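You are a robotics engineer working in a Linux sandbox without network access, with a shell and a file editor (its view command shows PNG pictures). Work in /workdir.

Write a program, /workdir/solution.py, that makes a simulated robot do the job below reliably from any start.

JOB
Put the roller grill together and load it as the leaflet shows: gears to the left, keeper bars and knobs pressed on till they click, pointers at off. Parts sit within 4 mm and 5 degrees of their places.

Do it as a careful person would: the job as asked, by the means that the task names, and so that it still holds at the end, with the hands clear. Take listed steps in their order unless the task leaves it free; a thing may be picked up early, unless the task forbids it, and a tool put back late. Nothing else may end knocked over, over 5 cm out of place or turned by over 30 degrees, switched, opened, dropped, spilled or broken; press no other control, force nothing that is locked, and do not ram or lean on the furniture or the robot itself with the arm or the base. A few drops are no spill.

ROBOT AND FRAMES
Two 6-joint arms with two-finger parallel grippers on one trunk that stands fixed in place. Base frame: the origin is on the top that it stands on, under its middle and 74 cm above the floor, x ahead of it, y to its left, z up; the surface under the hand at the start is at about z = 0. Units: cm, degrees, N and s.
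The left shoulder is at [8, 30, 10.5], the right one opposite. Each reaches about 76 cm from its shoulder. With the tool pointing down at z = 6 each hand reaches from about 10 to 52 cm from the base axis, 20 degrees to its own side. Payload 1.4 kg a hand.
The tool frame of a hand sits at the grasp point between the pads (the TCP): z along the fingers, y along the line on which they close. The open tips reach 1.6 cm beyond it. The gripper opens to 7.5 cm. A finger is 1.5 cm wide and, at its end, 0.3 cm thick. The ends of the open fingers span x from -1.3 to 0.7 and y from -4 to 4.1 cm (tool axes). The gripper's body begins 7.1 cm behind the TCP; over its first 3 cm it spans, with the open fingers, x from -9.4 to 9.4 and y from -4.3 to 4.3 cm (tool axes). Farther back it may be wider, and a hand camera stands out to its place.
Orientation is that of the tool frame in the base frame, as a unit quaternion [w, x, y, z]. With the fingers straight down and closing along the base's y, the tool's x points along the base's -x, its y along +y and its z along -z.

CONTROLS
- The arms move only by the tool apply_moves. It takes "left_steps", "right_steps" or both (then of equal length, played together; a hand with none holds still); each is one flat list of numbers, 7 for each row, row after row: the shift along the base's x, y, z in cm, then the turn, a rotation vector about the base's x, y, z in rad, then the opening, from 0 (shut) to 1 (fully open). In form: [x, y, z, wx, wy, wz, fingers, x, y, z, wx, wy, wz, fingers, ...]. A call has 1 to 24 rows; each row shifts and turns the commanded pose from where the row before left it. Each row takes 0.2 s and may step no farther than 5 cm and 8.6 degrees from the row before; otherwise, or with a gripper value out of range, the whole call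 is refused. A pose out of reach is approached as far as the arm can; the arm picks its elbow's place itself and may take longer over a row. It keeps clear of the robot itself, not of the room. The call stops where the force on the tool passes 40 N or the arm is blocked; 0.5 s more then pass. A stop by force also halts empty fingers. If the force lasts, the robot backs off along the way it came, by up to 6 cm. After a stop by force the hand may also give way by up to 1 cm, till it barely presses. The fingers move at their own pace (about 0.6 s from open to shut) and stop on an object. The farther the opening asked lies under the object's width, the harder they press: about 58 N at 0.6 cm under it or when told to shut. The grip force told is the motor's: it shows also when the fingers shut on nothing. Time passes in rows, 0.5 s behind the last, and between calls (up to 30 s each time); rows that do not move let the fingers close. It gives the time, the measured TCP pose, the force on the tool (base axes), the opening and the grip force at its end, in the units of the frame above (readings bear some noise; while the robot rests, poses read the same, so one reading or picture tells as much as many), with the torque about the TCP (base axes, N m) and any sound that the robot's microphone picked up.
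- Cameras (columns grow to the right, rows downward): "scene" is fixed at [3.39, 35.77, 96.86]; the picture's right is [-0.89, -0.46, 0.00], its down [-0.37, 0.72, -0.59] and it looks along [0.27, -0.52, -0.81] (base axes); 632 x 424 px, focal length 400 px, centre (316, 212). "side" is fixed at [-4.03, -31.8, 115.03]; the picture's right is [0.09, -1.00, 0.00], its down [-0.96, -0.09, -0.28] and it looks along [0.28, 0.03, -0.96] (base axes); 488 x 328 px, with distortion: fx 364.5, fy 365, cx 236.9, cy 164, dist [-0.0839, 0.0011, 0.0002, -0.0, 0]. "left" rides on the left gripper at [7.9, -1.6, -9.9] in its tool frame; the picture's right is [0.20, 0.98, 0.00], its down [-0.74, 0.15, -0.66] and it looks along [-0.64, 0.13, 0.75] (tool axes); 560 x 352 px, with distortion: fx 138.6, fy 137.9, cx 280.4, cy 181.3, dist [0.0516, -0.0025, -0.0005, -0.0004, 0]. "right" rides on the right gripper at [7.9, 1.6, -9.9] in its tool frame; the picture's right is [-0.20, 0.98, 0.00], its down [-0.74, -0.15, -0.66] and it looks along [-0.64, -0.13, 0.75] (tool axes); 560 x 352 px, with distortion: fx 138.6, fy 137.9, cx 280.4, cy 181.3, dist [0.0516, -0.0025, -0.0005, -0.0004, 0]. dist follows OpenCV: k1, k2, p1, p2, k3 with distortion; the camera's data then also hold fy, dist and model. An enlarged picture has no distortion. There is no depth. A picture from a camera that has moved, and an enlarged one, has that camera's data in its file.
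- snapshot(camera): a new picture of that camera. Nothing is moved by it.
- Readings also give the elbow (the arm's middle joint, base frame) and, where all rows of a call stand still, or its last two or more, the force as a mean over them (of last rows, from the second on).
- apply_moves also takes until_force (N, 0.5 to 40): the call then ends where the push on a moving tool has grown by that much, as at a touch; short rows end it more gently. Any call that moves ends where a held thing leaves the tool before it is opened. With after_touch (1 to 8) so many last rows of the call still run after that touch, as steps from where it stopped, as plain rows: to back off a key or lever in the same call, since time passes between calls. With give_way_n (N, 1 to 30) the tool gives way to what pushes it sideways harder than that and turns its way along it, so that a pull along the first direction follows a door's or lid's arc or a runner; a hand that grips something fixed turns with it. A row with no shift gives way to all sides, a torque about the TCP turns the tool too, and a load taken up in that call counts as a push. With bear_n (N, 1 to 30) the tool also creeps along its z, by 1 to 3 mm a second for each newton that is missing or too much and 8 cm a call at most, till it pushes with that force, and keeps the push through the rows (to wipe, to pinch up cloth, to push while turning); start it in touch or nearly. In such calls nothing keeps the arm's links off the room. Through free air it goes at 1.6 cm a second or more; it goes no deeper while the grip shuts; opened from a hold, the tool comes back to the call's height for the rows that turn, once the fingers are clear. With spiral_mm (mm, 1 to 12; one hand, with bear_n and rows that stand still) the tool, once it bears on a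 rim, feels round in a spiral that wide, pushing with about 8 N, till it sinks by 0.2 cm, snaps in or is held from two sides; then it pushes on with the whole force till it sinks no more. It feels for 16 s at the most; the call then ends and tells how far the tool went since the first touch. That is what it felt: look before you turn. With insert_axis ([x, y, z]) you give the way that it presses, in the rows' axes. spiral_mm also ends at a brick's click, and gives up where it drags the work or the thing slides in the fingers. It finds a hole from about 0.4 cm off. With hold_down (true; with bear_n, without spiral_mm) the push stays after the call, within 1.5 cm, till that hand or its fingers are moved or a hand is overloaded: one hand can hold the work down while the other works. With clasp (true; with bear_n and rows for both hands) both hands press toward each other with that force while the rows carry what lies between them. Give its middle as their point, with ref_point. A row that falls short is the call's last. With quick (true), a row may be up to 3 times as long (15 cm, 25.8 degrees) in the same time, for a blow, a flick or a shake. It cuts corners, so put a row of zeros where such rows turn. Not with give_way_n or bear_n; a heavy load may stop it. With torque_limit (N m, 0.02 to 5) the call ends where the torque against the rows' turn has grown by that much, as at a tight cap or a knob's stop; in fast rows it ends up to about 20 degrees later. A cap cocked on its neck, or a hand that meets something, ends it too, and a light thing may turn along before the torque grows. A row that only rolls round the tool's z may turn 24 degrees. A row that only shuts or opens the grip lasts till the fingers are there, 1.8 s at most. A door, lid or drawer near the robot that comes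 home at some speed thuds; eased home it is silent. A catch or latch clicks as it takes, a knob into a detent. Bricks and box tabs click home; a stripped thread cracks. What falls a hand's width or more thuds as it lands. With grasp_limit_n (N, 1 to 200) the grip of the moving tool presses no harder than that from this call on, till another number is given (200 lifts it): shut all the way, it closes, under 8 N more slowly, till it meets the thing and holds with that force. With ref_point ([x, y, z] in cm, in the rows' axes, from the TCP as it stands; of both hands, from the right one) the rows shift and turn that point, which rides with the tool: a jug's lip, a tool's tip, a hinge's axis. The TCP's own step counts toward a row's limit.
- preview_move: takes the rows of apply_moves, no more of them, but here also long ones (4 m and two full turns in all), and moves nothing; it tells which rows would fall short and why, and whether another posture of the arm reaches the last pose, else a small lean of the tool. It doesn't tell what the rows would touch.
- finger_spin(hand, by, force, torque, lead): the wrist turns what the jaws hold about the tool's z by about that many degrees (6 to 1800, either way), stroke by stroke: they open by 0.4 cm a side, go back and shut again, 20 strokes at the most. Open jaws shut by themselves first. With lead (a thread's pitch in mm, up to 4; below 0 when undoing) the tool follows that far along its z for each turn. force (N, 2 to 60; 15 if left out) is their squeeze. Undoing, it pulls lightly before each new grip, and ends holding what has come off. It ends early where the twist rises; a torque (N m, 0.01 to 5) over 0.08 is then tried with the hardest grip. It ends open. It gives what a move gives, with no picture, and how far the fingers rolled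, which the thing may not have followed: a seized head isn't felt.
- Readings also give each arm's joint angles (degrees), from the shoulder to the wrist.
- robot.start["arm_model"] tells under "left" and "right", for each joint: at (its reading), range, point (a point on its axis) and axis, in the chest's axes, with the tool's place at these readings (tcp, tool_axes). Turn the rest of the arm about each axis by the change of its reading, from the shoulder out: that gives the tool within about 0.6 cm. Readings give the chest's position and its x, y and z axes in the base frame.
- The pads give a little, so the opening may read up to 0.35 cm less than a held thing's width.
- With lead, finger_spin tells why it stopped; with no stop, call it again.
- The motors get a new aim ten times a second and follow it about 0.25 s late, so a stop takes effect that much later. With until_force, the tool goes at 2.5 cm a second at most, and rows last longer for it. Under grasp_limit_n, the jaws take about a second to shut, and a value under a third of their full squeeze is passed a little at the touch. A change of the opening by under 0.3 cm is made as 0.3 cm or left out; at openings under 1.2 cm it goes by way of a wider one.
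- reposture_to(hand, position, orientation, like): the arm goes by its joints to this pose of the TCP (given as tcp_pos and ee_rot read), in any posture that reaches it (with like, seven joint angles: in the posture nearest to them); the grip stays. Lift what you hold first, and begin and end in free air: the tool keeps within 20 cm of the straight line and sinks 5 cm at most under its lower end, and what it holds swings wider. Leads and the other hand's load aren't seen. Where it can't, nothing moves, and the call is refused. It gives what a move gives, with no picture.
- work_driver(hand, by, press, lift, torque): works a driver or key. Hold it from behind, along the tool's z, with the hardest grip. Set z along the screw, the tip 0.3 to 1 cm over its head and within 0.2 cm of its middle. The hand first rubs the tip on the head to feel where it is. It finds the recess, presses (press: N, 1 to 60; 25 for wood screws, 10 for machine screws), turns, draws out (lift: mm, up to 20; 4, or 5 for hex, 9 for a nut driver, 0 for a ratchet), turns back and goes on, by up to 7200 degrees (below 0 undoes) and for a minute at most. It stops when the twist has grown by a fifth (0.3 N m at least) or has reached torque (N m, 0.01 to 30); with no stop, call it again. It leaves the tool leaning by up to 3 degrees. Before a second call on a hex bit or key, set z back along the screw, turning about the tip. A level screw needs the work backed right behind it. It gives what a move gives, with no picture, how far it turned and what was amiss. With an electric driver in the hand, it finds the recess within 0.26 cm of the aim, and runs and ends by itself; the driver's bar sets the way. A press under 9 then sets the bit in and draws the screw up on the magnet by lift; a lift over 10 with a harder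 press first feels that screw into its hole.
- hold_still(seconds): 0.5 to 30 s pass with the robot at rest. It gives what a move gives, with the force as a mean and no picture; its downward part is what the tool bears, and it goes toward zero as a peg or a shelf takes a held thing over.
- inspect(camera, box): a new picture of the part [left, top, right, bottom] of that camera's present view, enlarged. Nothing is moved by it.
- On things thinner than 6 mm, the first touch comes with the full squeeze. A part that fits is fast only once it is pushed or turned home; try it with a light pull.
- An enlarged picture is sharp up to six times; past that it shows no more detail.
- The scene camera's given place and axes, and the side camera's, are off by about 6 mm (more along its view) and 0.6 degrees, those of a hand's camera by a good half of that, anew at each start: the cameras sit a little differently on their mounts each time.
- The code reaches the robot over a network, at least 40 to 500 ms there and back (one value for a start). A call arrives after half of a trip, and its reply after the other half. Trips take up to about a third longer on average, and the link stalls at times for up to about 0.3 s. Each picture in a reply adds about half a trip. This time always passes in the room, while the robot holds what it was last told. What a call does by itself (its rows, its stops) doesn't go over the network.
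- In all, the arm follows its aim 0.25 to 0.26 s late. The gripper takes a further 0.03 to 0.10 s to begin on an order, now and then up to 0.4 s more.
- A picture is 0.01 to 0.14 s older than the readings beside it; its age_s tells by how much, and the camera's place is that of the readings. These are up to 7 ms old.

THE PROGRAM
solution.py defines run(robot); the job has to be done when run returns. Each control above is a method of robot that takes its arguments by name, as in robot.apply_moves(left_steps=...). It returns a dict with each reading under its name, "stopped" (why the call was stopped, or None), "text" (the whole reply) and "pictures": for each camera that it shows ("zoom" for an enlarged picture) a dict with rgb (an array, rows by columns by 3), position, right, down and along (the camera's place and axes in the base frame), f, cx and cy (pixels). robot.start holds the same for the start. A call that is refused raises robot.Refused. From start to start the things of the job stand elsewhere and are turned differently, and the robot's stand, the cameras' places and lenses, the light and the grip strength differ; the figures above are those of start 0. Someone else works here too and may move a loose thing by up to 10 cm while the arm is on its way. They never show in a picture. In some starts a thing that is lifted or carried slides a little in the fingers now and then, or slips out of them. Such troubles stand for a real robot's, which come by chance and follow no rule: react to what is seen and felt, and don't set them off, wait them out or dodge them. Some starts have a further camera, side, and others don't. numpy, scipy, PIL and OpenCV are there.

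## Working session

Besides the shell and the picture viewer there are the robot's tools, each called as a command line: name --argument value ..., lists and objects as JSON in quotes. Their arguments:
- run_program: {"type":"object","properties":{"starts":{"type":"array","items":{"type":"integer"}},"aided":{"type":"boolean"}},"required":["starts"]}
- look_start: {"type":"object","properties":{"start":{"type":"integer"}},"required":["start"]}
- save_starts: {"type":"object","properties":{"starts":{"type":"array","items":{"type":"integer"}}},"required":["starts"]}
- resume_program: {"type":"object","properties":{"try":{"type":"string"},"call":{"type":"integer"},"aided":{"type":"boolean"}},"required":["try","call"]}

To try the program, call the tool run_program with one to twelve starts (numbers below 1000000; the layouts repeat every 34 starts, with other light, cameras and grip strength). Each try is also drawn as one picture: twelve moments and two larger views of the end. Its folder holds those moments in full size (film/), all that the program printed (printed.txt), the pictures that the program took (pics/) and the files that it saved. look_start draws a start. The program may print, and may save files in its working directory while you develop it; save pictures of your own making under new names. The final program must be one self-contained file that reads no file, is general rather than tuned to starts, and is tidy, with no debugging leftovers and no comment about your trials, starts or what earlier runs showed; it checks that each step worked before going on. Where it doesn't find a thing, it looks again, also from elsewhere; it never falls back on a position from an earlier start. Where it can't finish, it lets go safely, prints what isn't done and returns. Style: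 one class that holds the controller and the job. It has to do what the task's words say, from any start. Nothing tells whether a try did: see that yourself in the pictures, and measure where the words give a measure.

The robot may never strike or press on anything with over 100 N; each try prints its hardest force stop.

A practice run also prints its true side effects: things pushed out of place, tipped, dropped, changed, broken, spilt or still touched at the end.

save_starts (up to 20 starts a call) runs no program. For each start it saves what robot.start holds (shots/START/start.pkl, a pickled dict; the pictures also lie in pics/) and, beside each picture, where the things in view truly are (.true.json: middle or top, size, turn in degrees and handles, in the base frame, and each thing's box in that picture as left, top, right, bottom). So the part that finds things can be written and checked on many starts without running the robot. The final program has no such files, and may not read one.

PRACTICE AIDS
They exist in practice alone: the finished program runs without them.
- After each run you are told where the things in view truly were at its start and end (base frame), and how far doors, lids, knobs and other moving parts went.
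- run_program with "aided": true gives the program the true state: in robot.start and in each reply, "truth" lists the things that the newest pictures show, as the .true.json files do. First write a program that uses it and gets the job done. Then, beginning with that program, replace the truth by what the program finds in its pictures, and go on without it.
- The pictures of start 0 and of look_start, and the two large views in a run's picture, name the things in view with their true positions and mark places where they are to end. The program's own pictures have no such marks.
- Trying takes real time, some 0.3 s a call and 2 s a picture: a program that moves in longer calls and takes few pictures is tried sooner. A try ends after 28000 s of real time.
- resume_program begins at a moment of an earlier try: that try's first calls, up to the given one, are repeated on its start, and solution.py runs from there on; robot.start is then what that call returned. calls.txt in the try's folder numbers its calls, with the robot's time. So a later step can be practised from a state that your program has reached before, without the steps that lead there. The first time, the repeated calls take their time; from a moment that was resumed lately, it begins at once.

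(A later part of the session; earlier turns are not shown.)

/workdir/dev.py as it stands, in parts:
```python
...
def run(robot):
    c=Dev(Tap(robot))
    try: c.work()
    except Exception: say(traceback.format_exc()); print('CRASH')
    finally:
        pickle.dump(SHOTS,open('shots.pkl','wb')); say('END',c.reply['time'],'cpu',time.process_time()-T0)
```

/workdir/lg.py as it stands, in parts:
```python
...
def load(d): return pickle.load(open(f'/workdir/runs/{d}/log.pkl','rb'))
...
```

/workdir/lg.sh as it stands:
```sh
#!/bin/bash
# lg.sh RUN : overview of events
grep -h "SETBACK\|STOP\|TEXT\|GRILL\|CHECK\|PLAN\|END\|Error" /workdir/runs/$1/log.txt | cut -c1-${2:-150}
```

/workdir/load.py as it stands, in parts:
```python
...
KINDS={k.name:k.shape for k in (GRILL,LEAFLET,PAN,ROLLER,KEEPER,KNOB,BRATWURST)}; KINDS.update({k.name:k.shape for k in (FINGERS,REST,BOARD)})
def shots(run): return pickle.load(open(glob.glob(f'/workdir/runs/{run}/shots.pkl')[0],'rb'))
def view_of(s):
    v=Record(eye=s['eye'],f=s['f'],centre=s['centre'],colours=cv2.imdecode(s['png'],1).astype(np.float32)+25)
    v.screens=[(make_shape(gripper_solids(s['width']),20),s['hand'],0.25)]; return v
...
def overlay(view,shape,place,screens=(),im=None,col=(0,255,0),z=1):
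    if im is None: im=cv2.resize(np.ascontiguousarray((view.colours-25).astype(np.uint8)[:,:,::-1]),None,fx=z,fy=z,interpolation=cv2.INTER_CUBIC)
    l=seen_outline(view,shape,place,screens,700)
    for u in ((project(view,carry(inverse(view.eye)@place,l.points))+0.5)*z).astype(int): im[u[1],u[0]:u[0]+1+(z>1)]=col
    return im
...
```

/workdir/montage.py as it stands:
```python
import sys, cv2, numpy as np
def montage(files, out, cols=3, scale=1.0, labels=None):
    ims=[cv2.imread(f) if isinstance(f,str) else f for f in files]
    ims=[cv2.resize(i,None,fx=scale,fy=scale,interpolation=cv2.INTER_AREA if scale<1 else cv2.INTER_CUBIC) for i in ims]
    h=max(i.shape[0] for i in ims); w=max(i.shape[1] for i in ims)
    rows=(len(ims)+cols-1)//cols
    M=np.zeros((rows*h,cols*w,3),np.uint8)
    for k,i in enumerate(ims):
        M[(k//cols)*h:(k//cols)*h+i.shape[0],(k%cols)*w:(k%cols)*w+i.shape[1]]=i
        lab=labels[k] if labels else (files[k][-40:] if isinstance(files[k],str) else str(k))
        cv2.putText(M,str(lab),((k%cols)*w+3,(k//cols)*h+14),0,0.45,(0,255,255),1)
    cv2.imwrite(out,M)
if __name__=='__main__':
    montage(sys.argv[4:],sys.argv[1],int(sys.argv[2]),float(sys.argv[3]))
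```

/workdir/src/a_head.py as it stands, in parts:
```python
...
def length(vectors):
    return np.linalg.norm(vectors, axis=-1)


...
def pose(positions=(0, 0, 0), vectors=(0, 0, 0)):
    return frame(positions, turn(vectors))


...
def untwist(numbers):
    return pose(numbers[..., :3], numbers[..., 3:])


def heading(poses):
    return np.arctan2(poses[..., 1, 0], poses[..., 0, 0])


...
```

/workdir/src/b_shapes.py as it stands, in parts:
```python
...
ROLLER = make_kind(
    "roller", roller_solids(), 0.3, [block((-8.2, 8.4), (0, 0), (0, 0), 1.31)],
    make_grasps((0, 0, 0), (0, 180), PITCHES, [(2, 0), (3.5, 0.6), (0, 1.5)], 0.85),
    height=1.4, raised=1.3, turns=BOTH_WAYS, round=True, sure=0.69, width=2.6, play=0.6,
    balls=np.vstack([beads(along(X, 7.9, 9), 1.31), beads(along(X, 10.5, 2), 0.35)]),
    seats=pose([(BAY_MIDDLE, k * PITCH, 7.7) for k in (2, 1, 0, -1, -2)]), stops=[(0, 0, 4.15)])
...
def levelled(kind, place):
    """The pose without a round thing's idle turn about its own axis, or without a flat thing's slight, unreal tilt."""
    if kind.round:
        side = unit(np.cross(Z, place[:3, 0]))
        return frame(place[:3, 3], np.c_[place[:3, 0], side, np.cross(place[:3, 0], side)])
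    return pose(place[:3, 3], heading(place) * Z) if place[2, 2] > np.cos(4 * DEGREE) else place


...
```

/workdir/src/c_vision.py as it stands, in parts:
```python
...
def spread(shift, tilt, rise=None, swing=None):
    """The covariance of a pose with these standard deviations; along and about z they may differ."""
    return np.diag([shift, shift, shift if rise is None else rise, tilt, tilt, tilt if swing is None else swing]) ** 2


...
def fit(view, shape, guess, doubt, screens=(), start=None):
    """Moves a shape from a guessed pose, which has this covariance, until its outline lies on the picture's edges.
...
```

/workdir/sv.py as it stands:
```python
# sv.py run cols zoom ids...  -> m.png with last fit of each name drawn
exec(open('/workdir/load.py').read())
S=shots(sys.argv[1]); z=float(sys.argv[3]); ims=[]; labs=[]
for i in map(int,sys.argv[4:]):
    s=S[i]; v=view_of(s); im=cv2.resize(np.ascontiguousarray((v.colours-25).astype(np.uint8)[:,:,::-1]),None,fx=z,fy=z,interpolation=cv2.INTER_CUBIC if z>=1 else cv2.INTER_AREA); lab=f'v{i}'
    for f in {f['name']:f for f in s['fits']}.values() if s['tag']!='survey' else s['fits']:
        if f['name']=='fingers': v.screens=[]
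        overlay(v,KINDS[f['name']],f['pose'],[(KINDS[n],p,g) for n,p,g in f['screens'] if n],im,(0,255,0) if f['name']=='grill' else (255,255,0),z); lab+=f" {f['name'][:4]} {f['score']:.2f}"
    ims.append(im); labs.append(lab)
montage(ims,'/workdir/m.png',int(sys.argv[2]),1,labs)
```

```bash
cd /workdir && ls runs/023_start9; sed -n '395,397p' runs/023_start9/calls.txt | cut -c1-500; grep -n "^\[\(38[4-9]\|39.\|4[0-4].\)\]" runs/023_start9/log.txt | cut -d: -f2- | cut -c1-130; grep -rh "out of reach" runs/0[01]*/printed.txt | head -3
```

```text
calls.txt
film
film.png
log.txt
pics
printed.txt
shots.pkl
solution.py
395 1187.2 s apply_moves
396 1188.2 s apply_moves
397 1189.3 s apply_moves
[384]  v96 grill 0.80/0.39 [0.12 -0.11 -0.01 0 -0 -0.2]
[384]  v96 roller 0.85/0.58 [0.01 -0.01 0.12 0 -0.2 0]
[384] CHECK roller [0.01 -0.01 0.12 0 -0.2 0]
[384] PLAN roller left 0.65 [42 24.9 2.6 -96]
[387]  v97 first [0.78, 0.68] [-0.14 0.07 0.04 -0 -0.1 0.5]
[388]   steer 1/0.4 [0.01 -0.08 0.09 -0.2 0 0.2] z 6.79 F [-0 -0 1]
[389]  v98 roller 0.77/1.00 [-0.01 0.03 -0.05 -0 0.1 0.1]
[390]   steer 1/0.2 [0.04 -0.14 0.08 2.2 -0 -0.1] z 5.00 F [-1 0 1]
[391]   steer 1/0.15 [-0.1 0.04 -0.09 -0.2 0.2 0.4] z 3.43 F [3 1 1]
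[392]   fingers 0.00 -> 2.51 57.30
[394]  v99 roller 0.73/0.66 [0.21 0.05 -0.22 -0 0.2 0.1]
[394] MOUNT
[395] TEXT left hand out of reach, approached as far as the arm can: row 16 (row 16: joint 4 at its end (1 is at the shoulder); sh
[398]  v100 roller 0.72/0.66 [0.01 -0.03 0.08 0.1 -0.6 -0.1]
[398]  v100 grill 0.83/0.45 [-0.02 -0 0.02 -0 -0.1 -0.1]
[398]  seat [-2.29 2.04 7.95 -0 1.3 0.6]
[402]   steer 4/0.25 [-2.49 1.75 -0.68 -0.9 1.5 0.8] z 13.11 F [-2 3 -3]
[403]  v101 roller 0.71/0.66 [-0.08 -0.07 0.21 0 0.5 0.1]
[403]  v101 grill 0.82/0.38 [-0.03 -0.01 0.01 -0 -0 0]
[403]  seat [-2.55 1.7 4.58 -0 2 0.9]
[405]   steer 2/0.13 [-2.21 2 -0.07 -0.1 0.6 0.8] z 12.88 F [1 -0 -2]
[407]   steer 2/0.13 [-2.75 1.75 -0.48 -0.7 1.7 1] z 12.41 F [2 -4 1]
[409]   steer 2/0.13 [-2.03 1.96 -0.3 -0.1 0.8 0.7] z 12.44 F [0 -0 -3]
[413]   steer 4/0.09 [-1.95 2.46 0.32 0.8 -0.2 1.1] z 12.92 F [1 0 1]
[414]  v102 roller 0.70/0.64 [0.01 -0.04 0.02 0 0.2 -0]
[414]  v102 grill 0.81/0.35 [0.04 -0.05 0.02 -0 0.1 0]
[414]  seat [-2 2.51 4.49 0 -0.1 1]
[416]   steer 2/0.13 [-1.97 1.78 -0.19 0.2 0.6 0.1] z 12.69 F [-1 2 -1]
[418]   steer 2/0.13 [-2.16 2.01 -0.15 -0.3 0.5 0.9] z 12.66 F [0 -1 -2]
[420]   steer 2/0.13 [-2.22 2.04 -0.14 0.1 0.5 0.9] z 12.61 F [1 -0 -2]
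[422]   steer 2/0.13 [-2.35 1.88 -0.47 -0.2 1.6 0.9] z 12.24 F [-1 3 -2]
[426]   steer 4/0.09 [-2.23 2.1 -0.31 0 1.1 0.8] z 12.32 F [0 1 -1]
[427]  v103 roller 0.76/0.65 [-0 -0.02 -0.08 0 0.4 -0.1]
[427]  v103 grill 0.81/0.32 [0.03 -0.1 0.01 -0.2 0 -0.1]
[427]  seat [-2.25 2.18 3.77 0 1.5 0.9]
[429]   steer 2/0.13 [-2.19 1.66 -0.16 -0.2 1.4 0.2] z 12.25 F [3 -4 2]
[431]   steer 2/0.13 [-2.72 2.08 -0.37 0.4 1.8 0.9] z 12.15 F [0 1 1]
[433]   steer 2/0.13 [-1.8 2.13 -0.01 -0 -0.2 0.7] z 12.53 F [2 -2 -2]
[437]   steer 4/0.09 [-1.9 2.3 0.1 0.7 0.1 1] z 12.74 F [-0 1 -1]
[438]  v104 roller 0.68/0.66 [0.1 -0.1 0.12 0.2 -1.3 -1]
[438]  v104 grill 0.79/0.32 [0.04 0.08 0.08 0.1 -0 0.1]
[438]  seat [-1.82 2.21 4.31 0 -1.2 0]
[440]   steer 2/0.13 [-2.44 2.08 0.02 -0.2 0.8 2.1] z 12.80 F [0 0 -2]
[442]   steer 2/0.13 [-2.1 2.15 -0.08 0.4 0.4 0.8] z 12.65 F [2 -1 -1]
[444]   steer 2/0.13 [-2.64 2.39 -0.78 0.3 2.1 1.8] z 11.97 F [1 -0 3]
[448]   steer 4/0.09 [-2.13 2.21 -0.19 0.3 0.9 0.8] z 12.47 F [-1 1 -1]
[449]  v105 roller 0.74/0.66 [-0.11 -0.04 -0.08 0 1.6 0]
[449]  v105 grill 0.80/0.32 [-0.09 -0.01 0.01 -0 0.1 -0]
[449]  seat [-2.18 2.24 3.96 0 2.2 1.6]
```

```bash
cd /workdir && ./lg.sh 023_start1 125 | grep -v "TEXT\|GRILL moved" | head -40; echo;  ./lg.sh 023_start3 125 | grep -v "GRILL moved \[-\?0"
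```

```text
[38] GRILL [35.1 0.7 -0 -97]
[64] PLAN drip pan right 1.08 [33.2 -26.7 0.7 -87]
[115] SETBACK in mount : the grill isn't where it was seen @ mount line_up sight_seat sight_seat sight_grill
[120] SETBACK in mount : the hand can't get the drip pan to its place @ mount
[122] SETBACK in mount : the hand can't get the drip pan to its place @ mount
[126] SETBACK in bring : the hand can't get the drip pan to its place @ mount mount
[145] PLAN drip pan right 0.76 [29.1 -25.8 1.3 -96]
[156] STOP stopped in row 7 (right hand): the held thing left the tool; the commanded pose is now the measured one
[156] SETBACK in bring : the drip pan slipped out of the fingers @ pick lift drive send
[167] PLAN drip pan right 4.08 [28.9 -25.7 0.7 -95]
[170] SETBACK in bring : the drip pan isn't where it was seen @ approach sight_loose sight_loose
[195] PLAN drip pan right 3.68 [21.6 -24 1 -95]
[251] SETBACK in mount : the drip pan doesn't lie in the fingers as it should @ mount line_up sight_seat sight_seat sight_loa
[315] SETBACK in mount : the drip pan doesn't lie in the fingers as it should @ mount line_up sight_seat sight_seat sight_loa
[371] SETBACK in mount : the drip pan doesn't lie in the fingers as it should @ mount line_up sight_seat sight_seat sight_loa
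[376] SETBACK in bring : the drip pan doesn't lie in the fingers as it should @ mount mount line_up sight_seat sight_seat sig
[410] PLAN drip pan right 3.89 [26.1 -25.9 1.2 -95]
[423] STOP stopped in row 7 (right hand): the held thing left the tool; the commanded pose is now the measured one
[423] SETBACK in mount : the drip pan slipped out of the fingers @ mount hover travel drive send
[430] SETBACK in bring : the drip pan slipped out of the fingers @ 
[464] PLAN drip pan right 2.49 [32.6 -27.1 0.8 -95]
[475] STOP stopped in row 7 (right hand): the held thing left the tool; the commanded pose is now the measured one
[475] SETBACK in bring : the drip pan slipped out of the fingers @ pick lift drive send
[516] PLAN drip pan right 4.32 [32.1 -26.8 0.7 -94]
[591] CHECK drip pan [-0.35 0.21 -0.01 0.6 0 0.2]
[591] SETBACK in check : the drip pan doesn't sit in its place @ check_seat check_seat
[594] CHECK drip pan [-0.18 -0.18 0.18 0.1 -0.4 0.2]
[594] SETBACK in check : the drip pan doesn't sit in its place @ check_seat check_seat
[597] CHECK drip pan [-0.14 0.17 0.01 1.7 -0.3 -0.5]
[597] PLAN roller left 4.29 [31.3 32.6 2.7 -87] relay [14 6 1.4 -107]
[625] PLAN roller left 0.80 [12.5 5.6 1.7 -111]
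[681] SETBACK in mount : the roller can't be lined up @ mount line_up
[688] SETBACK in mount : the hand can't get the roller to its place @ mount
[690] SETBACK in mount : the hand can't get the roller to its place @ mount
[692] SETBACK in bring : the hand can't get the roller to its place @ mount mount
[712] PLAN roller right 0.46 [13.1 1.6 1.6 -88]
[718] PLAN roller right 0.46 [12.9 2.1 1.7 -88]
[755] CHECK roller [0.02 -0.01 0.13 0 -0 -0.3]
[755] PLAN roller left 4.32 [36.3 32.6 2.9 -87] relay [14 6 1.4 -107]
[783] PLAN roller left 0.68 [12.2 5.6 2 -111]

[36] GRILL [36 -18.2 -0 -90]
[86] PLAN drip pan right 4.25 [18.9 -46.8 0.9 -90]
[179] SETBACK in mount : the drip pan can't be lined up @ mount line_up
[262] SETBACK in mount : the drip pan can't be lined up @ mount line_up
[342] SETBACK in mount : the drip pan can't be lined up @ mount line_up
[346] SETBACK in bring : the drip pan can't be lined up @ mount mount line_up
[358] PLAN drip pan right 2.01 [25.9 -49 1.2 -94]
[372] SETBACK in mount : the grill isn't where it was seen @ mount sight_seat sight_seat sight_grill
[380] GRILL moved [-3.82 -4.12 0 0 0 2.1]
[380] SETBACK in mount : the hand can't get the drip pan to its place @ mount
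[434] CHECK drip pan [-0.08 0.23 0.03 -0.2 -0.1 0.5]
[434] PLAN roller right 2.13 [30.9 13.8 2.6 -80]
[438] PLAN roller right 1.74 [30.6 13.6 3.2 -81]
[475] CHECK roller [0.04 0.07 0.07 -0 0.3 0]
[475] PLAN roller right 2.63 [35.3 14.4 3.3 -81]
[512] SETBACK in mount : the roller doesn't lie in the fingers as it should @ mount sight_seat sight_seat sight_load
[553] CHECK roller [-0.05 0.03 0.06 -0 0.5 0.2]
[553] PLAN roller right 3.77 [40.2 15.3 3.1 -81]
[589] CHECK roller [0.07 0.02 0.06 0 0.1 0.3]
[589] PLAN roller left 4.41 [44.8 16 3.2 -81] relay [11 -1 1.4 -101]
[594] PLAN roller left 1.32 [44.5 16 2.6 -81]
[638] CHECK roller [-0.04 0.02 0.19 0 -0.4 0.1]
[638] SETBACK in bring : it can't be found @ approach plan plan
[667] PLAN roller right 5.21 [16.3 5.3 1.4 100]
[672] PLAN roller right 1.07 [16.3 5.1 2 100]
[700] CHECK roller [-0.14 0.02 0.19 0 -0.1 -0.2]
[700] PLAN keeper bar right 0.42 [32.7 -62.9 0.6 88]
[702] PLAN keeper bar right 0.40 [31.9 -63 0.8 88]
[739] TEXT heard: snap
[743] CHECK keeper bar [0.05 -0.09 0.09 -0.3 0 0]
[743] PLAN keeper bar right 0.45 [29.4 -72.1 0.6 62]
[764] SETBACK in mount : the grill isn't where it was seen @ mount line_up sight_seat sight_seat sight_grill
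[779] SETBACK in mount : the grill isn't where it was seen @ mount line_up sight_seat sight_seat sight_grill
[800] TEXT heard: snap
[802] TEXT heard: pop
[804] CHECK keeper bar [-0.1 -0 0.07 -0.2 0.6 0.7]
[804] PLAN knob left 1.80 [54.4 10.5 0.8 -98]
[836] TEXT heard: snap
[841] CHECK knob [0.03 0.09 -0.05 -0.3 0.7 0.4]
[841] PLAN knob left 3.38 [63.7 14.1 0.6 -76]
[843] PLAN knob left 3.73 [64.3 14.2 0.6 -75]
[871] TEXT heard: snap
[876] CHECK knob [0.05 0.12 -0.05 -0.5 0.5 0.4]
[876] PLAN bratwurst right 2.16 [52.1 -50.5 2.1 -2]
[880] PLAN bratwurst right 1.90 [51.3 -50.7 2.2 -2]
[911] CHECK bratwurst [-0.14 0.08 0.09 0 0.1 -0.3]
[911] PLAN bratwurst right 1.99 [51.1 -55.4 2.1 178]
[913] PLAN bratwurst right 2.08 [50.9 -55.8 2.3 177]
[929] SETBACK in mount : the grill isn't where it was seen @ mount sight_seat sight_seat sight_grill
[948] SETBACK in mount : the grill isn't where it was seen @ mount line_up sight_seat sight_seat sight_grill
[959] SETBACK in mount : the grill isn't where it was seen @ mount sight_seat sight_seat sight_grill
[965] SETBACK in bring : the grill isn't where it was seen @ mount mount sight_seat sight_seat sight_grill
[978] PLAN bratwurst right 1.36 [23.1 -50.7 1.1 44]
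[1014] CHECK bratwurst [-0.01 0.05 0 -0 -0.3 0.3]
[1014] PLAN bratwurst right 4.31 [54.8 -67.7 1.2 139]
[1033] SETBACK in mount : the grill isn't where it was seen @ mount sight_seat sight_seat sight_grill
[1040] SETBACK in mount : the hand can't get the bratwurst to its place @ mount
[1051] SETBACK in mount : the grill isn't where it was seen @ mount sight_seat sight_seat sight_grill
[1057] SETBACK in bring : the grill isn't where it was seen @ mount mount sight_seat sight_seat sight_grill
[1069] PLAN bratwurst right 1.34 [23 -50.8 1.2 65]
[1085] SETBACK in mount : the grill isn't where it was seen @ mount sight_seat sight_seat sight_grill
[1099] SETBACK in mount : the grill isn't where it was seen @ mount sight_seat sight_seat sight_grill
[1115] SETBACK in mount : the grill isn't where it was seen @ mount sight_seat sight_seat sight_grill
[1120] SETBACK in bring : the grill isn't where it was seen @ mount mount sight_seat sight_seat sight_grill
[1132] PLAN bratwurst right 1.35 [25.2 -50.8 1.1 -135]
[1151] SETBACK in mount : the grill isn't where it was seen @ mount line_up sight_seat sight_seat sight_grill
[1165] SETBACK in mount : the grill isn't where it was seen @ mount line_up sight_seat sight_seat sight_grill
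[1171] SETBACK in mount : the hand can't get the bratwurst to its place @ mount
[1175] SETBACK in bring : the hand can't get the bratwurst to its place @ mount mount
[1209] PLAN bratwurst right 1.35 [20.1 -53.1 1.4 25]
[1227] SETBACK in mount : the grill isn't where it was seen @ mount sight_seat sight_seat sight_grill
[1249] SETBACK in mount : the grill isn't where it was seen @ mount line_up sight_seat sight_seat sight_grill
[1254] SETBACK in mount : the hand can't get the bratwurst to its place @ mount
[1258] SETBACK in bring : the hand can't get the bratwurst to its place @ mount mount
[1286] PLAN bratwurst right 1.36 [20.2 -52.9 1.1 26]
[1304] SETBACK in mount : the grill isn't where it was seen @ mount sight_seat sight_seat sight_grill
[1309] SETBACK in mount : the hand can't get the bratwurst to its place @ mount
[1311] SETBACK in mount : the hand can't get the bratwurst to its place @ mount
[1313] SETBACK in bring : the hand can't get the bratwurst to its place @ mount mount
[1345] PLAN bratwurst right 1.37 [27.2 -48.9 1.3 -135]
[1374] CHECK bratwurst [-0.09 -0.02 0.03 -0 0.3 -0.4]
[1374] PLAN bratwurst right 5.09 [62.5 -41.7 1 2]
[1379] PLAN bratwurst right 4.09 [61.6 -42.4 1.8 2]
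[1404] SETBACK in mount : the grill isn't where it was seen @ mount line_up sight_seat sight_seat sight_grill
[1420] SETBACK in mount : the grill isn't where it was seen @ mount sight_seat sight_seat sight_grill
[1436] SETBACK in mount : the grill isn't where it was seen @ mount line_up sight_seat sight_seat sight_grill
[1442] SETBACK in bring : the grill isn't where it was seen @ mount mount line_up sight_seat sight_seat sight_grill
[1458] PLAN bratwurst right 1.34 [23.3 -50.7 1.2 65]
[1476] SETBACK in mount : the grill isn't where it was seen @ mount sight_seat sight_seat sight_grill
[1482] SETBACK in mount : the hand can't get the bratwurst to its place @ mount
[1492] SETBACK in mount : the grill isn't where it was seen @ mount sight_seat sight_seat sight_grill
[1498] SETBACK in bring : the grill isn't where it was seen @ mount mount sight_seat sight_seat sight_grill
[1510] PLAN bratwurst right 1.34 [23.3 -52.5 1.2 -155]
[1536] SETBACK in mount : the grill isn't where it was seen @ mount sight_seat sight_seat sight_grill
[1547] SETBACK in mount : the grill isn't where it was seen @ mount sight_seat sight_seat sight_grill
[1552] SETBACK in mount : the hand can't get the bratwurst to its place @ mount
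[1555] SETBACK in bring : the hand can't get the bratwurst to its place @ mount mount
[1589] PLAN bratwurst right 1.34 [20.2 -52.8 1.1 26]
[1621] CHECK bratwurst [0.01 -0.09 0.01 -0 0.3 -0.8]
[1623] END 3549.00 cpu 832.33
```

```bash
cd /workdir && cat > ll.sh <<'E'
#!/bin/bash
# ll.sh RUN from to [grep] : log lines by call number
awk -v a=$2 -v b=$3 '{n=substr($1,2,length($1)-2)+0} n>=a&&n<=b' /workdir/runs/$1/log.txt | grep -e "${4:-.}" | cut -c1-140
E
chmod +x ll.sh; ./ll.sh 023_start3 86 180 'seat\|first\| v.* drip\|fingers' | head -40; ./ll.sh 023_start3 792 804; echo; ./ll.sh 023_start3 900 1060 ' grill ' | awk '{printf "%s %s ",$2,$4}'; echo;  ./ll.sh 023_start9 97 140 ' grill \|seat' 
```

```text
[90]  v35 first [0.85] [-0.11 -0.09 0.35 0 0 -0.2]
[92]  v36 drip p 0.83/0.73 [0.16 0.05 0.01 -0.8 0.4 0.1]
[95]   fingers 0.00 -> 0.26 53.50
[97]  v37 drip p 0.83/0.56 [-0.01 0.04 -0.2 0.3 0.5 -0]
[99]  v38 drip p 0.73/0.56 [0.03 0.06 -0.17 0.2 -0.6 0.2]
[99]  seat [0.59 -0.27 12.42 4.9 -0.8 0.5]
[102]  v39 drip p 0.69/0.56 [0.02 0.05 -0.02 0.4 0 0.3]
[102]  seat [0.04 -1.22 9.93 -1 -0.5 0.1]
[107]  v40 drip p 0.67/0.56 [0.07 0.08 0.01 0.5 0.1 0.4]
[107]  seat [-0.11 -1.35 9.27 -0.1 0.6 0.3]
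[109]  v41 drip p 0.68/0.56 [0.07 0.08 -0.08 0.6 0 0.4]
[109]  seat [0.03 -1.35 9.29 0.2 -0.2 -0.1]
[112]  v42 drip p 0.69/0.56 [0.06 0.08 -0.1 0.6 -0 0.3]
[112]  seat [-0.02 -1.23 9.36 0.8 0.3 0.3]
[122]  v43 drip p 0.66/0.56 [-0.05 0.08 -0.17 0.6 -0.3 0.4]
[122]  seat [-0.12 -1.21 4.59 -0.3 -0.4 0.1]
[127]  v44 drip p 0.66/0.56 [0.07 0.07 -0.13 0.5 -0 0.4]
[127]  seat [-0.04 -0.91 4.71 0.8 -0.1 0.4]
[130]  v45 drip p 0.65/0.57 [0.06 0.07 -0.09 0.5 0 0.3]
[130]  seat [0.07 -1.21 4.84 -0.1 -0.5 0.1]
[140]  v46 drip p 0.83/0.57 [0.14 -0.08 -0.18 0.1 0.1 0.7]
[140]  seat [0.07 -1.52 0.84 0.2 0.4 0.3]
[145]  v47 drip p 0.82/0.57 [0.08 -0.07 -0.09 -0.1 -0.4 0.9]
[145]  seat [0.02 -1.16 0.9 0.8 -0 0.2]
[152]  v48 drip p 0.84/0.57 [0.24 -0.12 -0.07 -0.5 0.3 0.5]
[152]  seat [-0.01 -0.64 0.87 -1.5 0.6 -0.5]
[157]  v49 drip p 0.83/0.57 [0.06 -0.11 0.09 -0.5 -0.1 0.7]
[157]  seat [0.11 -0.64 0.88 -1.7 0.5 0.5]
[162]  v50 drip p 0.83/0.57 [0.05 -0.1 0.1 -0.5 -0.1 0.7]
[162]  seat [-0.06 -0.64 0.96 -2 0.4 0.1]
[167]  v51 drip p 0.84/0.57 [0.23 -0.13 0.06 -0.6 0.2 0.5]
[167]  seat [0.02 -0.69 1.03 -2.7 0.6 -0.3]
[174]  v52 drip p 0.83/0.57 [-0.03 -0.1 0.13 -0.6 -0.1 0.7]
[174]  seat [-0.12 -0.63 0.88 -1.6 -0.3 -0.4]
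[179]  v53 drip p 0.84/0.57 [0.24 -0.12 0.07 -0.7 0.2 0.5]
[179]  seat [0.09 -0.66 0.8 -1.6 -0.4 -0.1]
[793]   steer 3/0.09 [0.03 -0.01 0 -0.8 -0.8 -0.1] z 13.36 F [2 0 2]
[794]  v191 keeper 0.70/0.52 [0 0.03 0.1 -0.6 -1.5 0.2]
[794]  v191 grill 0.78/0.07 [0.04 0.03 -0.03 0 -0.1 -0.1]
[794]  seat [-0.03 0.01 1.44 -1.5 -1.1 -0]
[796]   steer 2/0.13 [0.08 0.07 0.01 0.3 0.2 -0.1] z 12.58 F [2 1 1]
[797]   steer 1/0.15 [0.03 0.04 0.04 -1.4 0.2 -0.1] z 11.95 F [-0 0 1]
[798]   bear 8 True z 11.79 F [-2 -1 9]
[799]   bear 13 True z 11.71 F [0 -0 15]
[800] TEXT heard: snap
[800]   bear 18 True z 11.30 F [1 1 20]
[801]   bear 0 True z 11.72 F [-2 1 5]
[802] TEXT heard: pop
[802]   fingers 2.60 -> 2.60 0.10
[804]  v192 grill 0.83/0.32 [0.02 0.03 -0.05 -0 -0 -0.2]
[804]  v192 keeper 0.76/0.74 [-0.1 -0 0.07 -0.2 0.6 0.7]
[804] CHECK keeper bar [-0.1 -0 0.07 -0.2 0.6 0.7]
[804] PLAN knob left 1.80 [54.4 10.5 0.8 -98]

v217 0.85/0.48 v218 0.83/0.49 v219 0.81/0.76 v224 0.80/0.57 v225 0.00/0.00 SETBACK mount v226 0.80/1.00 v227 0.82/0.57 v228 0.83/0.56 v229 0.00/0.00 SETBACK mount v230 0.80/0.74 v231 0.80/0.59 v232 0.00/0.00 SETBACK mount v233 0.73/0.77 SETBACK bring v235 0.82/0.91 v240 0.79/0.42 v241 0.81/0.32 v242 0.83/0.31 v243 0.83/0.31 v244 0.82/0.31 v245 0.83/0.26 v246 0.82/0.44 v250 0.83/0.20 v251 0.00/0.00 SETBACK mount v252 0.78/0.56 v253 0.80/0.71 v254 0.83/0.20 v255 0.00/0.00 SETBACK mount v256 0.78/0.90 SETBACK bring 
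[114]  v38 grill 0.78/0.30 [0.33 -0.05 -0.05 -0.1 0 -0.3]
[114]  seat [-0.3 -0.05 13.67 -0.1 -0.7 0.6]
[118]  v39 grill 0.79/0.20 [-0.2 0 0.09 0.2 0.1 0.2]
[118]  seat [0.28 -1.25 10.14 -0.9 -0.2 0.1]
[122]  v40 grill 0.79/0.18 [0.03 -0.04 0.12 0.2 0 0]
[122]  seat [0.07 -1.18 9.36 -0.3 0.4 0.1]
[135]  v41 grill 0.73/0.17 [-0.22 -0.16 0.13 0 0.4 0.1]
[135]  seat [0.15 -1.15 4.75 0.4 -0.7 -0.4]
[140]  v42 grill 0.58/0.15 [0.21 -0.03 -0.06 -0.1 -0.2 0]
[140] SETBACK in mount : the grill isn't where it was seen @ mount line_up sight_seat sight_seat sight_grill
```

```bash
cd /workdir && python sv.py 023_start3 3 0.8 45 51 191 192 225 229 && cp m.png m2.png && python sv.py 023_start9 3 0.8 41 42 17 97 99 100 && python -c "
import cv2,numpy as np
a=cv2.imread('m2.png');b=cv2.imread('m.png');w=max(a.shape[1],b.shape[1]);cv2.imwrite('m.png',np.vstack([cv2.copyMakeBorder(x,0,0,0,w-x.shape[1],0) for x in(a,b)]))"
```

```text
(no output)
```

View /workdir/m.png

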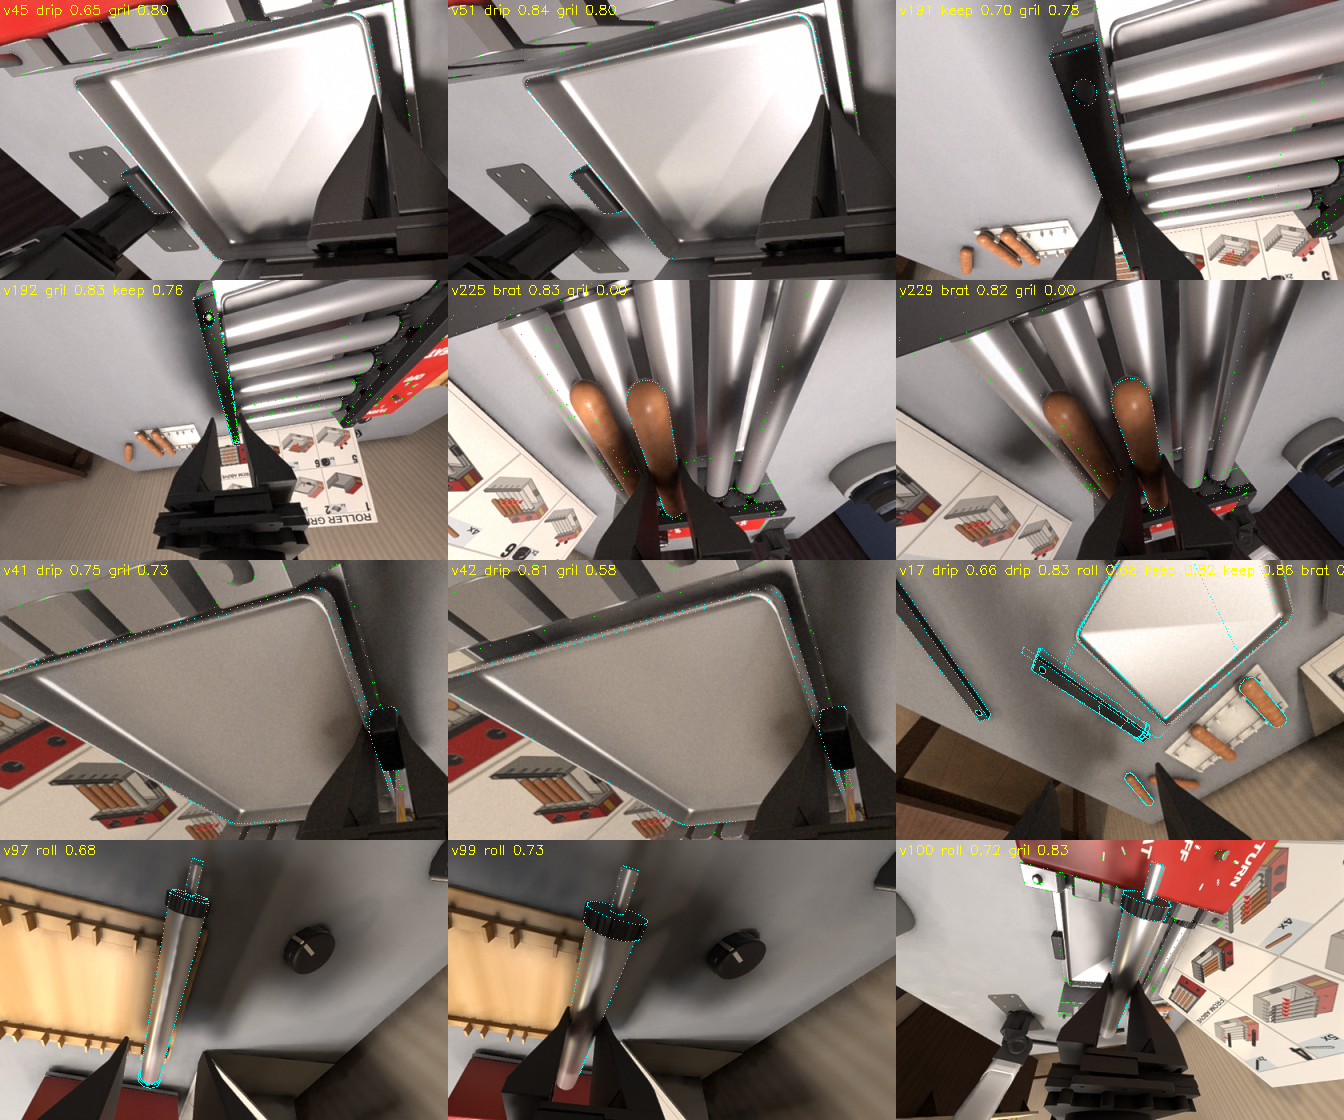

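```bash
cd /workdir && cat > d9.py <<'E'
exec(open('/workdir/load.py').read())
import re
ims=[];labs=[]
for run in('023_start1','023_start9','023_start3'):
    S=shots(run); ids=[int(m) for m in re.findall(r' v(\d+) first',open(f'runs/{run}/log.txt').read())]
    for i in ids[:22]:
        s=S[i]; F=[f for f in s['fits'] if f['name']=='roller']
        if not F: continue
        f=min(F,key=lambda f:(length((f['pose'][:3,3]-s['hand'][:3,3])[:2])>5,-f['score']))
        v=view_of(s); sc=[(KINDS[n],p,g) for n,p,g in f['screens'] if n]; o=[]
        P=levelled(ROLLER,f['pose']); eye=v.eye[:3,3]
        for h in(1.4,2.7):
            G=pose(eye+(P[:3,3]-eye)*(h-eye[2])/(P[2,3]-eye[2]),heading(P)*Z); D=spread(0.4,0.01,0.1,0.03)
            r=max([fit(v,ROLLER.shape,G,D,sc,G@untwist(np.random.multivariate_normal(np.zeros(6),D)*(k>0))) for k in range(4)],key=lambda r:r.score)
            o.append(f'{r.score:.2f}@{r.pose[2,3]:.1f}')
        print(run[-2:],i,s['arm'][0],P[:3,3].round(1),f"{f['score']:.2f}/{f['share']:.2f}",*o)
        if abs(P[2,3]-2.05)<0.25 or P[2,3]>3.1: ims.append(overlay(v,ROLLER.shape,f['pose'],sc)); labs.append(f'{run[-2:]} {i}')
montage(ims[:6],'/workdir/m.png',3,1,labs)
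E
python d9.py
```

```text
t1 136 l [31.5 32.5  2.9] 0.70/1.00 0.49@1.6 0.70@2.8
t1 140 l [12.6  5.5  1.8] 0.72/1.00 0.72@1.5 0.63@2.5
t1 157 r [12.9  2.1  1.7] 0.71/1.00 0.70@1.5 0.60@2.6
t1 158 r [12.9  2.1  1.8] 0.70/1.00 0.68@1.6 0.57@2.7
t1 167 l [35.9 32.7  2.8] 0.72/1.00 0.60@1.6 0.72@2.7
t1 171 l [12.   5.6  1.8] 0.73/1.00 0.72@1.5 0.65@2.6
t1 188 l [46.7 50.1  1.3] 0.70/1.00 0.70@1.4 0.57@2.7
t1 205 r [13.5  1.9  1.9] 0.71/1.00 0.70@1.6 0.61@2.6
t1 213 l [40.  32.9  2.8] 0.74/1.00 0.62@1.5 0.74@2.7
t1 214 l [40.  32.8  2.7] 0.71/1.00 0.63@1.6 0.70@2.7
t1 231 r [12.1  5.7  1.7] 0.77/1.00 0.77@1.6 0.67@2.6
t1 246 l [20.5 38.3  1.7] 0.80/1.00 0.79@1.5 0.74@2.6
t1 250 l [12.8  1.9  1.8] 0.75/1.00 0.74@1.5 0.66@2.5
t1 267 l [16.9 50.1  1.8] 0.68/1.00 0.67@1.5 0.61@2.7
t1 300 l [28.3 50.9  1.6] 0.73/1.00 0.73@1.4 0.67@2.7
t9 65 r [27.5 26.1  3.3] 0.71/0.86 0.51@1.3 0.66@3.0
t9 66 r [27.6 26.1  3.5] 0.72/0.89 0.52@1.4 0.62@2.9
t9 75 l [37.3 25.3  2.7] 0.78/1.00 0.71@1.6 0.79@2.7
t9 79 l [14.2 -0.4  1.8] 0.75/0.93 0.72@1.6 0.65@2.4
t9 89 l [32.6 25.9  2.8] 0.76/0.93 0.61@1.6 0.76@2.7
t9 97 l [42.1 25.   2.6] 0.78/1.00 0.54@1.6 0.77@2.7
t9 131 r [14.4 29.9  2.2] 0.75/0.83 0.63@1.6 0.72@2.6
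t3 105 r [30.6 13.6  3.2] 0.77/0.98 0.61@1.6 0.76@2.9
t3 106 r [30.6 13.7  3.2] 0.79/1.00 0.57@1.6 0.73@2.9
t3 115 r [35.4 14.5  3.1] 0.76/0.83 0.64@1.5 0.74@2.9
t3 131 r [40.2 15.3  3. ] 0.77/0.80 0.65@1.5 0.75@2.8
t3 140 l [44.5 16.   2.6] 0.75/1.00 0.67@1.5 0.75@2.7
t3 141 l [44.7 16.2  2.7] 0.72/0.92 0.58@1.4 0.71@2.7
t3 158 r [16.3  5.1  2. ] 0.80/1.00 0.78@1.5 0.76@2.7
t3 159 r [16.6  5.   1.9] 0.82/1.00 0.80@1.5 0.77@2.6
```

View /workdir/m.png

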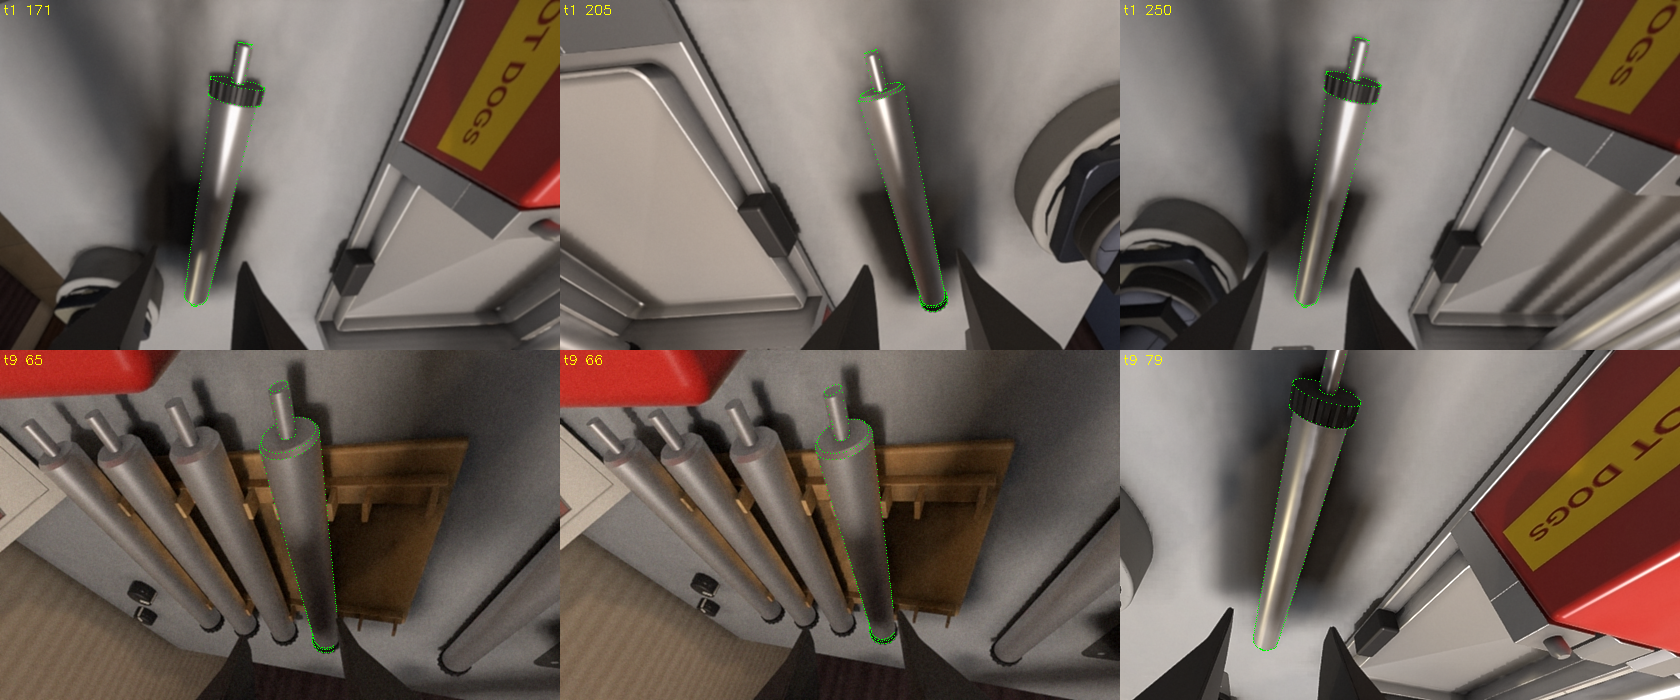

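```bash
cd /workdir && ./ll.sh 023_start1 195 251 'seat\|first\| v.* drip\|fingers' | tail -22;  ./ll.sh 023_start1 410 423 'first\| v.* drip\|fingers'; ./ll.sh 023_start1 145 170 'first\| v.* drip\|fingers\|FOUND' | cut -c1-100; ./lg.sh 023_start1 170 | grep "TEXT\|STOP" | sed -n '4,9p'
cat > solution.py <<'E'
import numpy as np
def run(robot):
    f=open('log.txt','w')
    def say(*a): print(*a,file=f,flush=True)
    def mv(dz,o,n=3):
        r=robot.apply_moves(right_steps=[0,0,dz,0,0,0,o]+[0,0,0,0,0,0,o]*n)
        say(dz,r['right_tcp_pos'],r['right_contact_force'],r['right_width'],[l for l in r['text'].split('\n') if 'heard' in l],r['stopped'])
    mv(0,0,6)
    for k in range(14): mv(0.4,0)
    say(robot.preview_move(right_steps=[0,0,5,0,0,0,0]))
    say(robot.preview_move(right_steps=[0,0,5,0,0,0,0, 50,0,0,0,0,0,0, -50,0,0,0,0,0,0]))
    r=robot.apply_moves(right_steps=[0,0,4,0,0,0,0]*6+[0,0,-4,0,0,0,0]*3); say(r['text'][:900])
E
```

```text
[200]  v55 first [0.83] [-0.06 0.03 0.04 0 0 -0.2]
[202]  v56 drip p 0.83/0.90 [-0 0.1 0.07 -0.5 0.1 -0.1]
[207]   fingers 0.00 -> 0.26 53.20
[209]  v57 drip p 0.82/0.72 [0.1 0.08 -0.11 0.6 0.1 -0.2]
[212]  v58 drip p 0.79/0.72 [-0.04 0.06 -0.03 1.2 0.6 -0.5]
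[212]  seat [0.67 0.03 13.18 5.9 2.5 -0.3]
[217]  v59 drip p 0.73/0.72 [-0.09 0.1 -0.22 1 -0 -0.4]
[217]  seat [-0.11 -1.03 9.65 -0.2 -0.7 0.1]
[221]  v60 drip p 0.69/0.72 [-0.07 0.1 -0.17 1 -0 -0.4]
[221]  seat [-0.08 -1.47 9.33 -0.7 0.1 0.3]
[223]  v61 drip p 0.82/0.72 [-0.08 0.1 -0.19 1.1 0 -0.5]
[223]  seat [0.01 -1.18 9.24 0.4 -0.3 0]
[238]  v62 drip p 0.82/0.40 [-0.21 0.07 -0.29 0.9 0.2 0.1]
[238]  seat [-0.18 -1.24 4.56 0.1 0.6 0.6]
[241]  v63 drip p 0.83/0.40 [0.01 0.07 -0.16 1 -0.1 0]
[241]  seat [-0.06 -1.12 4.78 0.9 -0.2 -0.2]
[251]  v64 drip p 0.86/0.18 [-0.25 0.09 -0.22 0.7 -0.3 -0.5]
[251]  v64 drip p 0.85/0.06 [-0.23 0.03 -0.31 0.1 -0.8 -0.1]
[251] SETBACK in mount : the drip pan doesn't lie in the fingers as it should @ mount line_up sight_seat sight_seat sight_load
[415]  v95 first [0.81] [-0.16 -0.08 -0.19 0 0 0.3]
[417]  v96 drip p 0.82/0.91 [0.01 0.2 -0.05 -0.4 -0 0.6]
[420]   fingers 0.00 -> 0.26 53.90
[422]  v97 drip p 0.83/0.71 [0.13 0.09 0.1 0.9 0.3 -0.4]
[423] SETBACK in mount : the drip pan slipped out of the fingers @ mount hover travel drive send
[145] FOUND brat[26.4 -52.7 1.1 157]0.86 brat[54.6 -47.3 1 -1]0.85 brat[53.9 -27.5 1.2 175]0.84 keep
[148]  v41 first [0.75] [-0.13 0.17 -0.34 0 0 -0.2]
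[150]  v42 drip p 0.77/0.92 [0.12 -0.13 -0 -0.6 0.4 -0.4]
[155]   fingers 0.00 -> 2.07 54.30
[156] SETBACK in bring : the drip pan slipped out of the fingers @ pick lift drive send
[157]   fingers 1.00 -> 1.00 0.10
[167] FOUND brat[26.4 -52.7 1.1 157]0.86 drip[28.9 -25.7 0.7 -95]0.85 brat[54.6 -47.3 1 -1]0.85 brat
[170]  v45 first [] [0 0 0 0 0 0]
[1678] TEXT left hand out of reach, approached as far as the arm can: row 1 (row 1: the arm can't take that pose from this posture; short by 0
[1780] TEXT left hand out of reach, approached as far as the arm can: row 19 (row 19: joint 4 at its end (1 is at the shoulder); short by 0.9 
[1816] TEXT left hand out of reach, approached as far as the arm can: row 1 (row 1: joint 4 at its end (1 is at the shoulder); short by 0.9 cm
[1817] TEXT left hand out of reach, approached as far as the arm can: row 1 (row 1: joint 4 at its end (1 is at the shoulder); short by 0.8 cm
[1818] TEXT left hand out of reach, approached as far as the arm can: row 1 (row 1: joint 4 at its end (1 is at the shoulder); short by 1.2 cm
[1819] TEXT left hand out of reach, approached as far as the arm can: row 1 (row 1: joint 4 at its end (1 is at the shoulder); short by 1.2 cm
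```

resume_program --try "023_start3" --call 802

```text
start 3: the program ran to its end; ended at 1756 s after 18 calls; force stops 0; side effects: grill keeper is still touched; picture: runs/024_start3/film.png
truly, at the start (base frame, cm): roller grill middle [35.7, -18.5, 5.6], turned -91.0 degrees; drip pan middle [18.7, -46.8, 1.2], turned -90.0 degrees; steel roller middle [17.0, 5.0, 1.4], turned 100.0 degrees; steel roller middle [31.2, 13.4, 2.7], turned -81.0 degrees; steel roller middle [36.0, 14.2, 2.7], turned -81.0 degrees; steel roller middle [40.7, 14.9, 2.7], turned -81.0 degrees; steel roller middle [45.5, 15.7, 2.7], turned -81.0 degrees; bratwurst middle [61.9, -42.3, 1.6], turned -179.0 degrees; bratwurst middle [55.0, -67.4, 1.1], turned -41.0 degrees; bratwurst middle [51.5, -51.0, 2.1], turned -3.0 degrees; bratwurst middle [51.3, -55.4, 2.1], turned -3.0 degrees; keeper bar middle [32.3, -62.8, 0.7], turned -92.0 degrees; dial knob middle [55.4, 10.3, 1.0], turned -98.0 degrees; keeper bar middle [29.8, -71.9, 0.7], turned -119.0 degrees; dial knob middle [64.7, 13.9, 1.0], turned -76.0 degrees; roller rest middle [36.0, 14.2, 1.4], turned -81.0 degrees
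truly, at the end (base frame, cm): roller grill middle [31.9, -14.4, 5.6], turned -89.0 degrees; drip pan middle [31.3, -18.0, 2.4], turned -88.0 degrees; steel roller middle [24.8, -18.3, 7.8], turned -89.0 degrees; steel roller middle [39.2, -18.0, 7.8], turned -89.0 degrees; steel roller middle [35.6, -18.0, 7.8], turned -89.0 degrees; steel roller middle [32.0, -18.2, 7.8], turned -89.0 degrees; steel roller middle [28.4, -18.4, 7.8], turned -89.0 degrees; bratwurst middle [61.9, -42.3, 1.6], turned -179.0 degrees; bratwurst middle [55.0, -67.4, 1.1], turned -41.0 degrees; bratwurst middle [51.5, -51.0, 2.1], turned -3.0 degrees; bratwurst middle [51.3, -55.4, 2.1], turned -3.0 degrees; keeper bar middle [31.7, -7.9, 10.7], turned -89.0 degrees; dial knob middle [55.4, 10.3, 1.0], turned -98.0 degrees; keeper bar middle [32.3, -28.5, 21.2], turned -88.0 degrees; dial knob middle [64.7, 13.9, 1.0], turned -76.0 degrees; sausage board middle [51.6, -48.8, 1.1], turned -3.0 degrees
```

```bash
cd /workdir && cut -c1-900 runs/024_start3/log.txt; sed -n '799,803p' runs/023_start3/calls.txt; python sv.py 023_start1 3 0.8 45 64 55
```

```text
0 [29.95, -28.67, 11.71] [-2.1, 0.1, 2.1] 1.52 ['heard: snap'] None
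0.4 [29.94, -28.66, 11.72] [-1.3, 0.2, -1.5] 1.52 [] None
0.4 [29.94, -28.7, 11.74] [-2.0, -0.1, -3.0] 1.52 [] None
0.4 [29.92, -28.65, 11.75] [-2.3, 0.7, -5.2] 1.52 [] None
0.4 [29.89, -28.65, 11.77] [-4.0, 0.7, -8.6] 1.52 [] None
0.4 [29.86, -28.66, 11.8] [-3.2, -0.5, -11.4] 1.52 [] None
0.4 [29.71, -28.66, 12.99] [-1.2, -0.1, -2.3] 1.52 ['heard: pop'] None
0.4 [29.53, -28.7, 13.39] [-0.6, -0.3, -2.8] 1.52 [] None
0.4 [29.59, -28.69, 13.8] [-2.0, -0.5, -2.2] 1.52 [] None
0.4 [29.62, -28.71, 14.17] [-2.0, 0.2, -2.4] 1.52 [] None
0.4 [29.55, -28.7, 14.59] [-1.3, -0.4, -2.4] 1.52 [] None
0.4 [29.54, -28.68, 15.03] [-1.4, -0.1, -2.0] 1.52 [] None
0.4 [29.57, -28.67, 15.45] [-1.5, 0.2, -1.8] 1.52 [] None
0.4 [29.57, -28.68, 15.98] [-1.5, -1.1, -1.9] 1.52 [] None
0.4 [29.66, -28.7, 16.5] [-2.0, -1.0, -2.6] 1.52 [] None
{'stopped': None, 'text': 'every row is in reach', 'every row is in reach': '', 'pictures': {}}
{'stopped': None, 'text': 'right hand would fall short: row 2, 3 (row 2: joint 4 at its end (1 is at the shoulder); short by 42.1 cm and 0.0 degrees; another posture of the arm reaches the last pose)', 'right hand would fall short': 'row 2, 3 (row 2: joint 4 at its end (1 is at the shoulder); short by 42.1 cm and 0.0 degrees; another posture of the arm reaches the last pose)', 'pictures': {}}
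time: 1756.3
left_tcp_pos: [29.68, 46.21, 24.72]
left_ee_rot: [0.308, -0.298, 0.899, 0.087]
left_contact_force: [1.0, 0.9, 0.6]
left_moment: [-0.01, -0.05, 0.0]
left_width: 3.19
left_grip_force: 0.0
left_joint angles: [-35.1, -16.0, 0.0, 94.8, 63.8, 89.3, 1.8]
left_elbow: [1.69, 26.99, 35.89]
right_tcp_pos: [30.05, -28.65, 22.19]
right_ee_rot: [0.112, -0.034, 0.993, 0.004]
right_contact_force: [-1.8, -0.3, -2.8]
right_moment: [0.01, -0.05, -0.01]
right_width: 1.52
right_grip_force: 53.3
right_joint angles: [3.2, -4.9, 0.0, 85.8, 86.1, 89.8, -0.7]
right_elbow: [5.81, -30.0, 36.8]
right hand out of reach, approached as far as the arm can: row 2 (row 2: joint 4 at its end (1 is at the shoulder); short by 2.5 cm and 0.0 degrees)
right joints allow a turn about the tool's z of: [120.0, -120.0]
chest position: [-0.01, 0.02, 10.5]
chest axes: [[1.0, 0.0, 0.0], [0.0, 1.0, 0.0], [0.0, 0.0, 1.0]]
799 1729.9 s apply_moves
800 1731.5 s apply_moves
801 1733.1 s apply_moves
802 1734.0 s apply_moves
803 1736.6 s apply_moves
```

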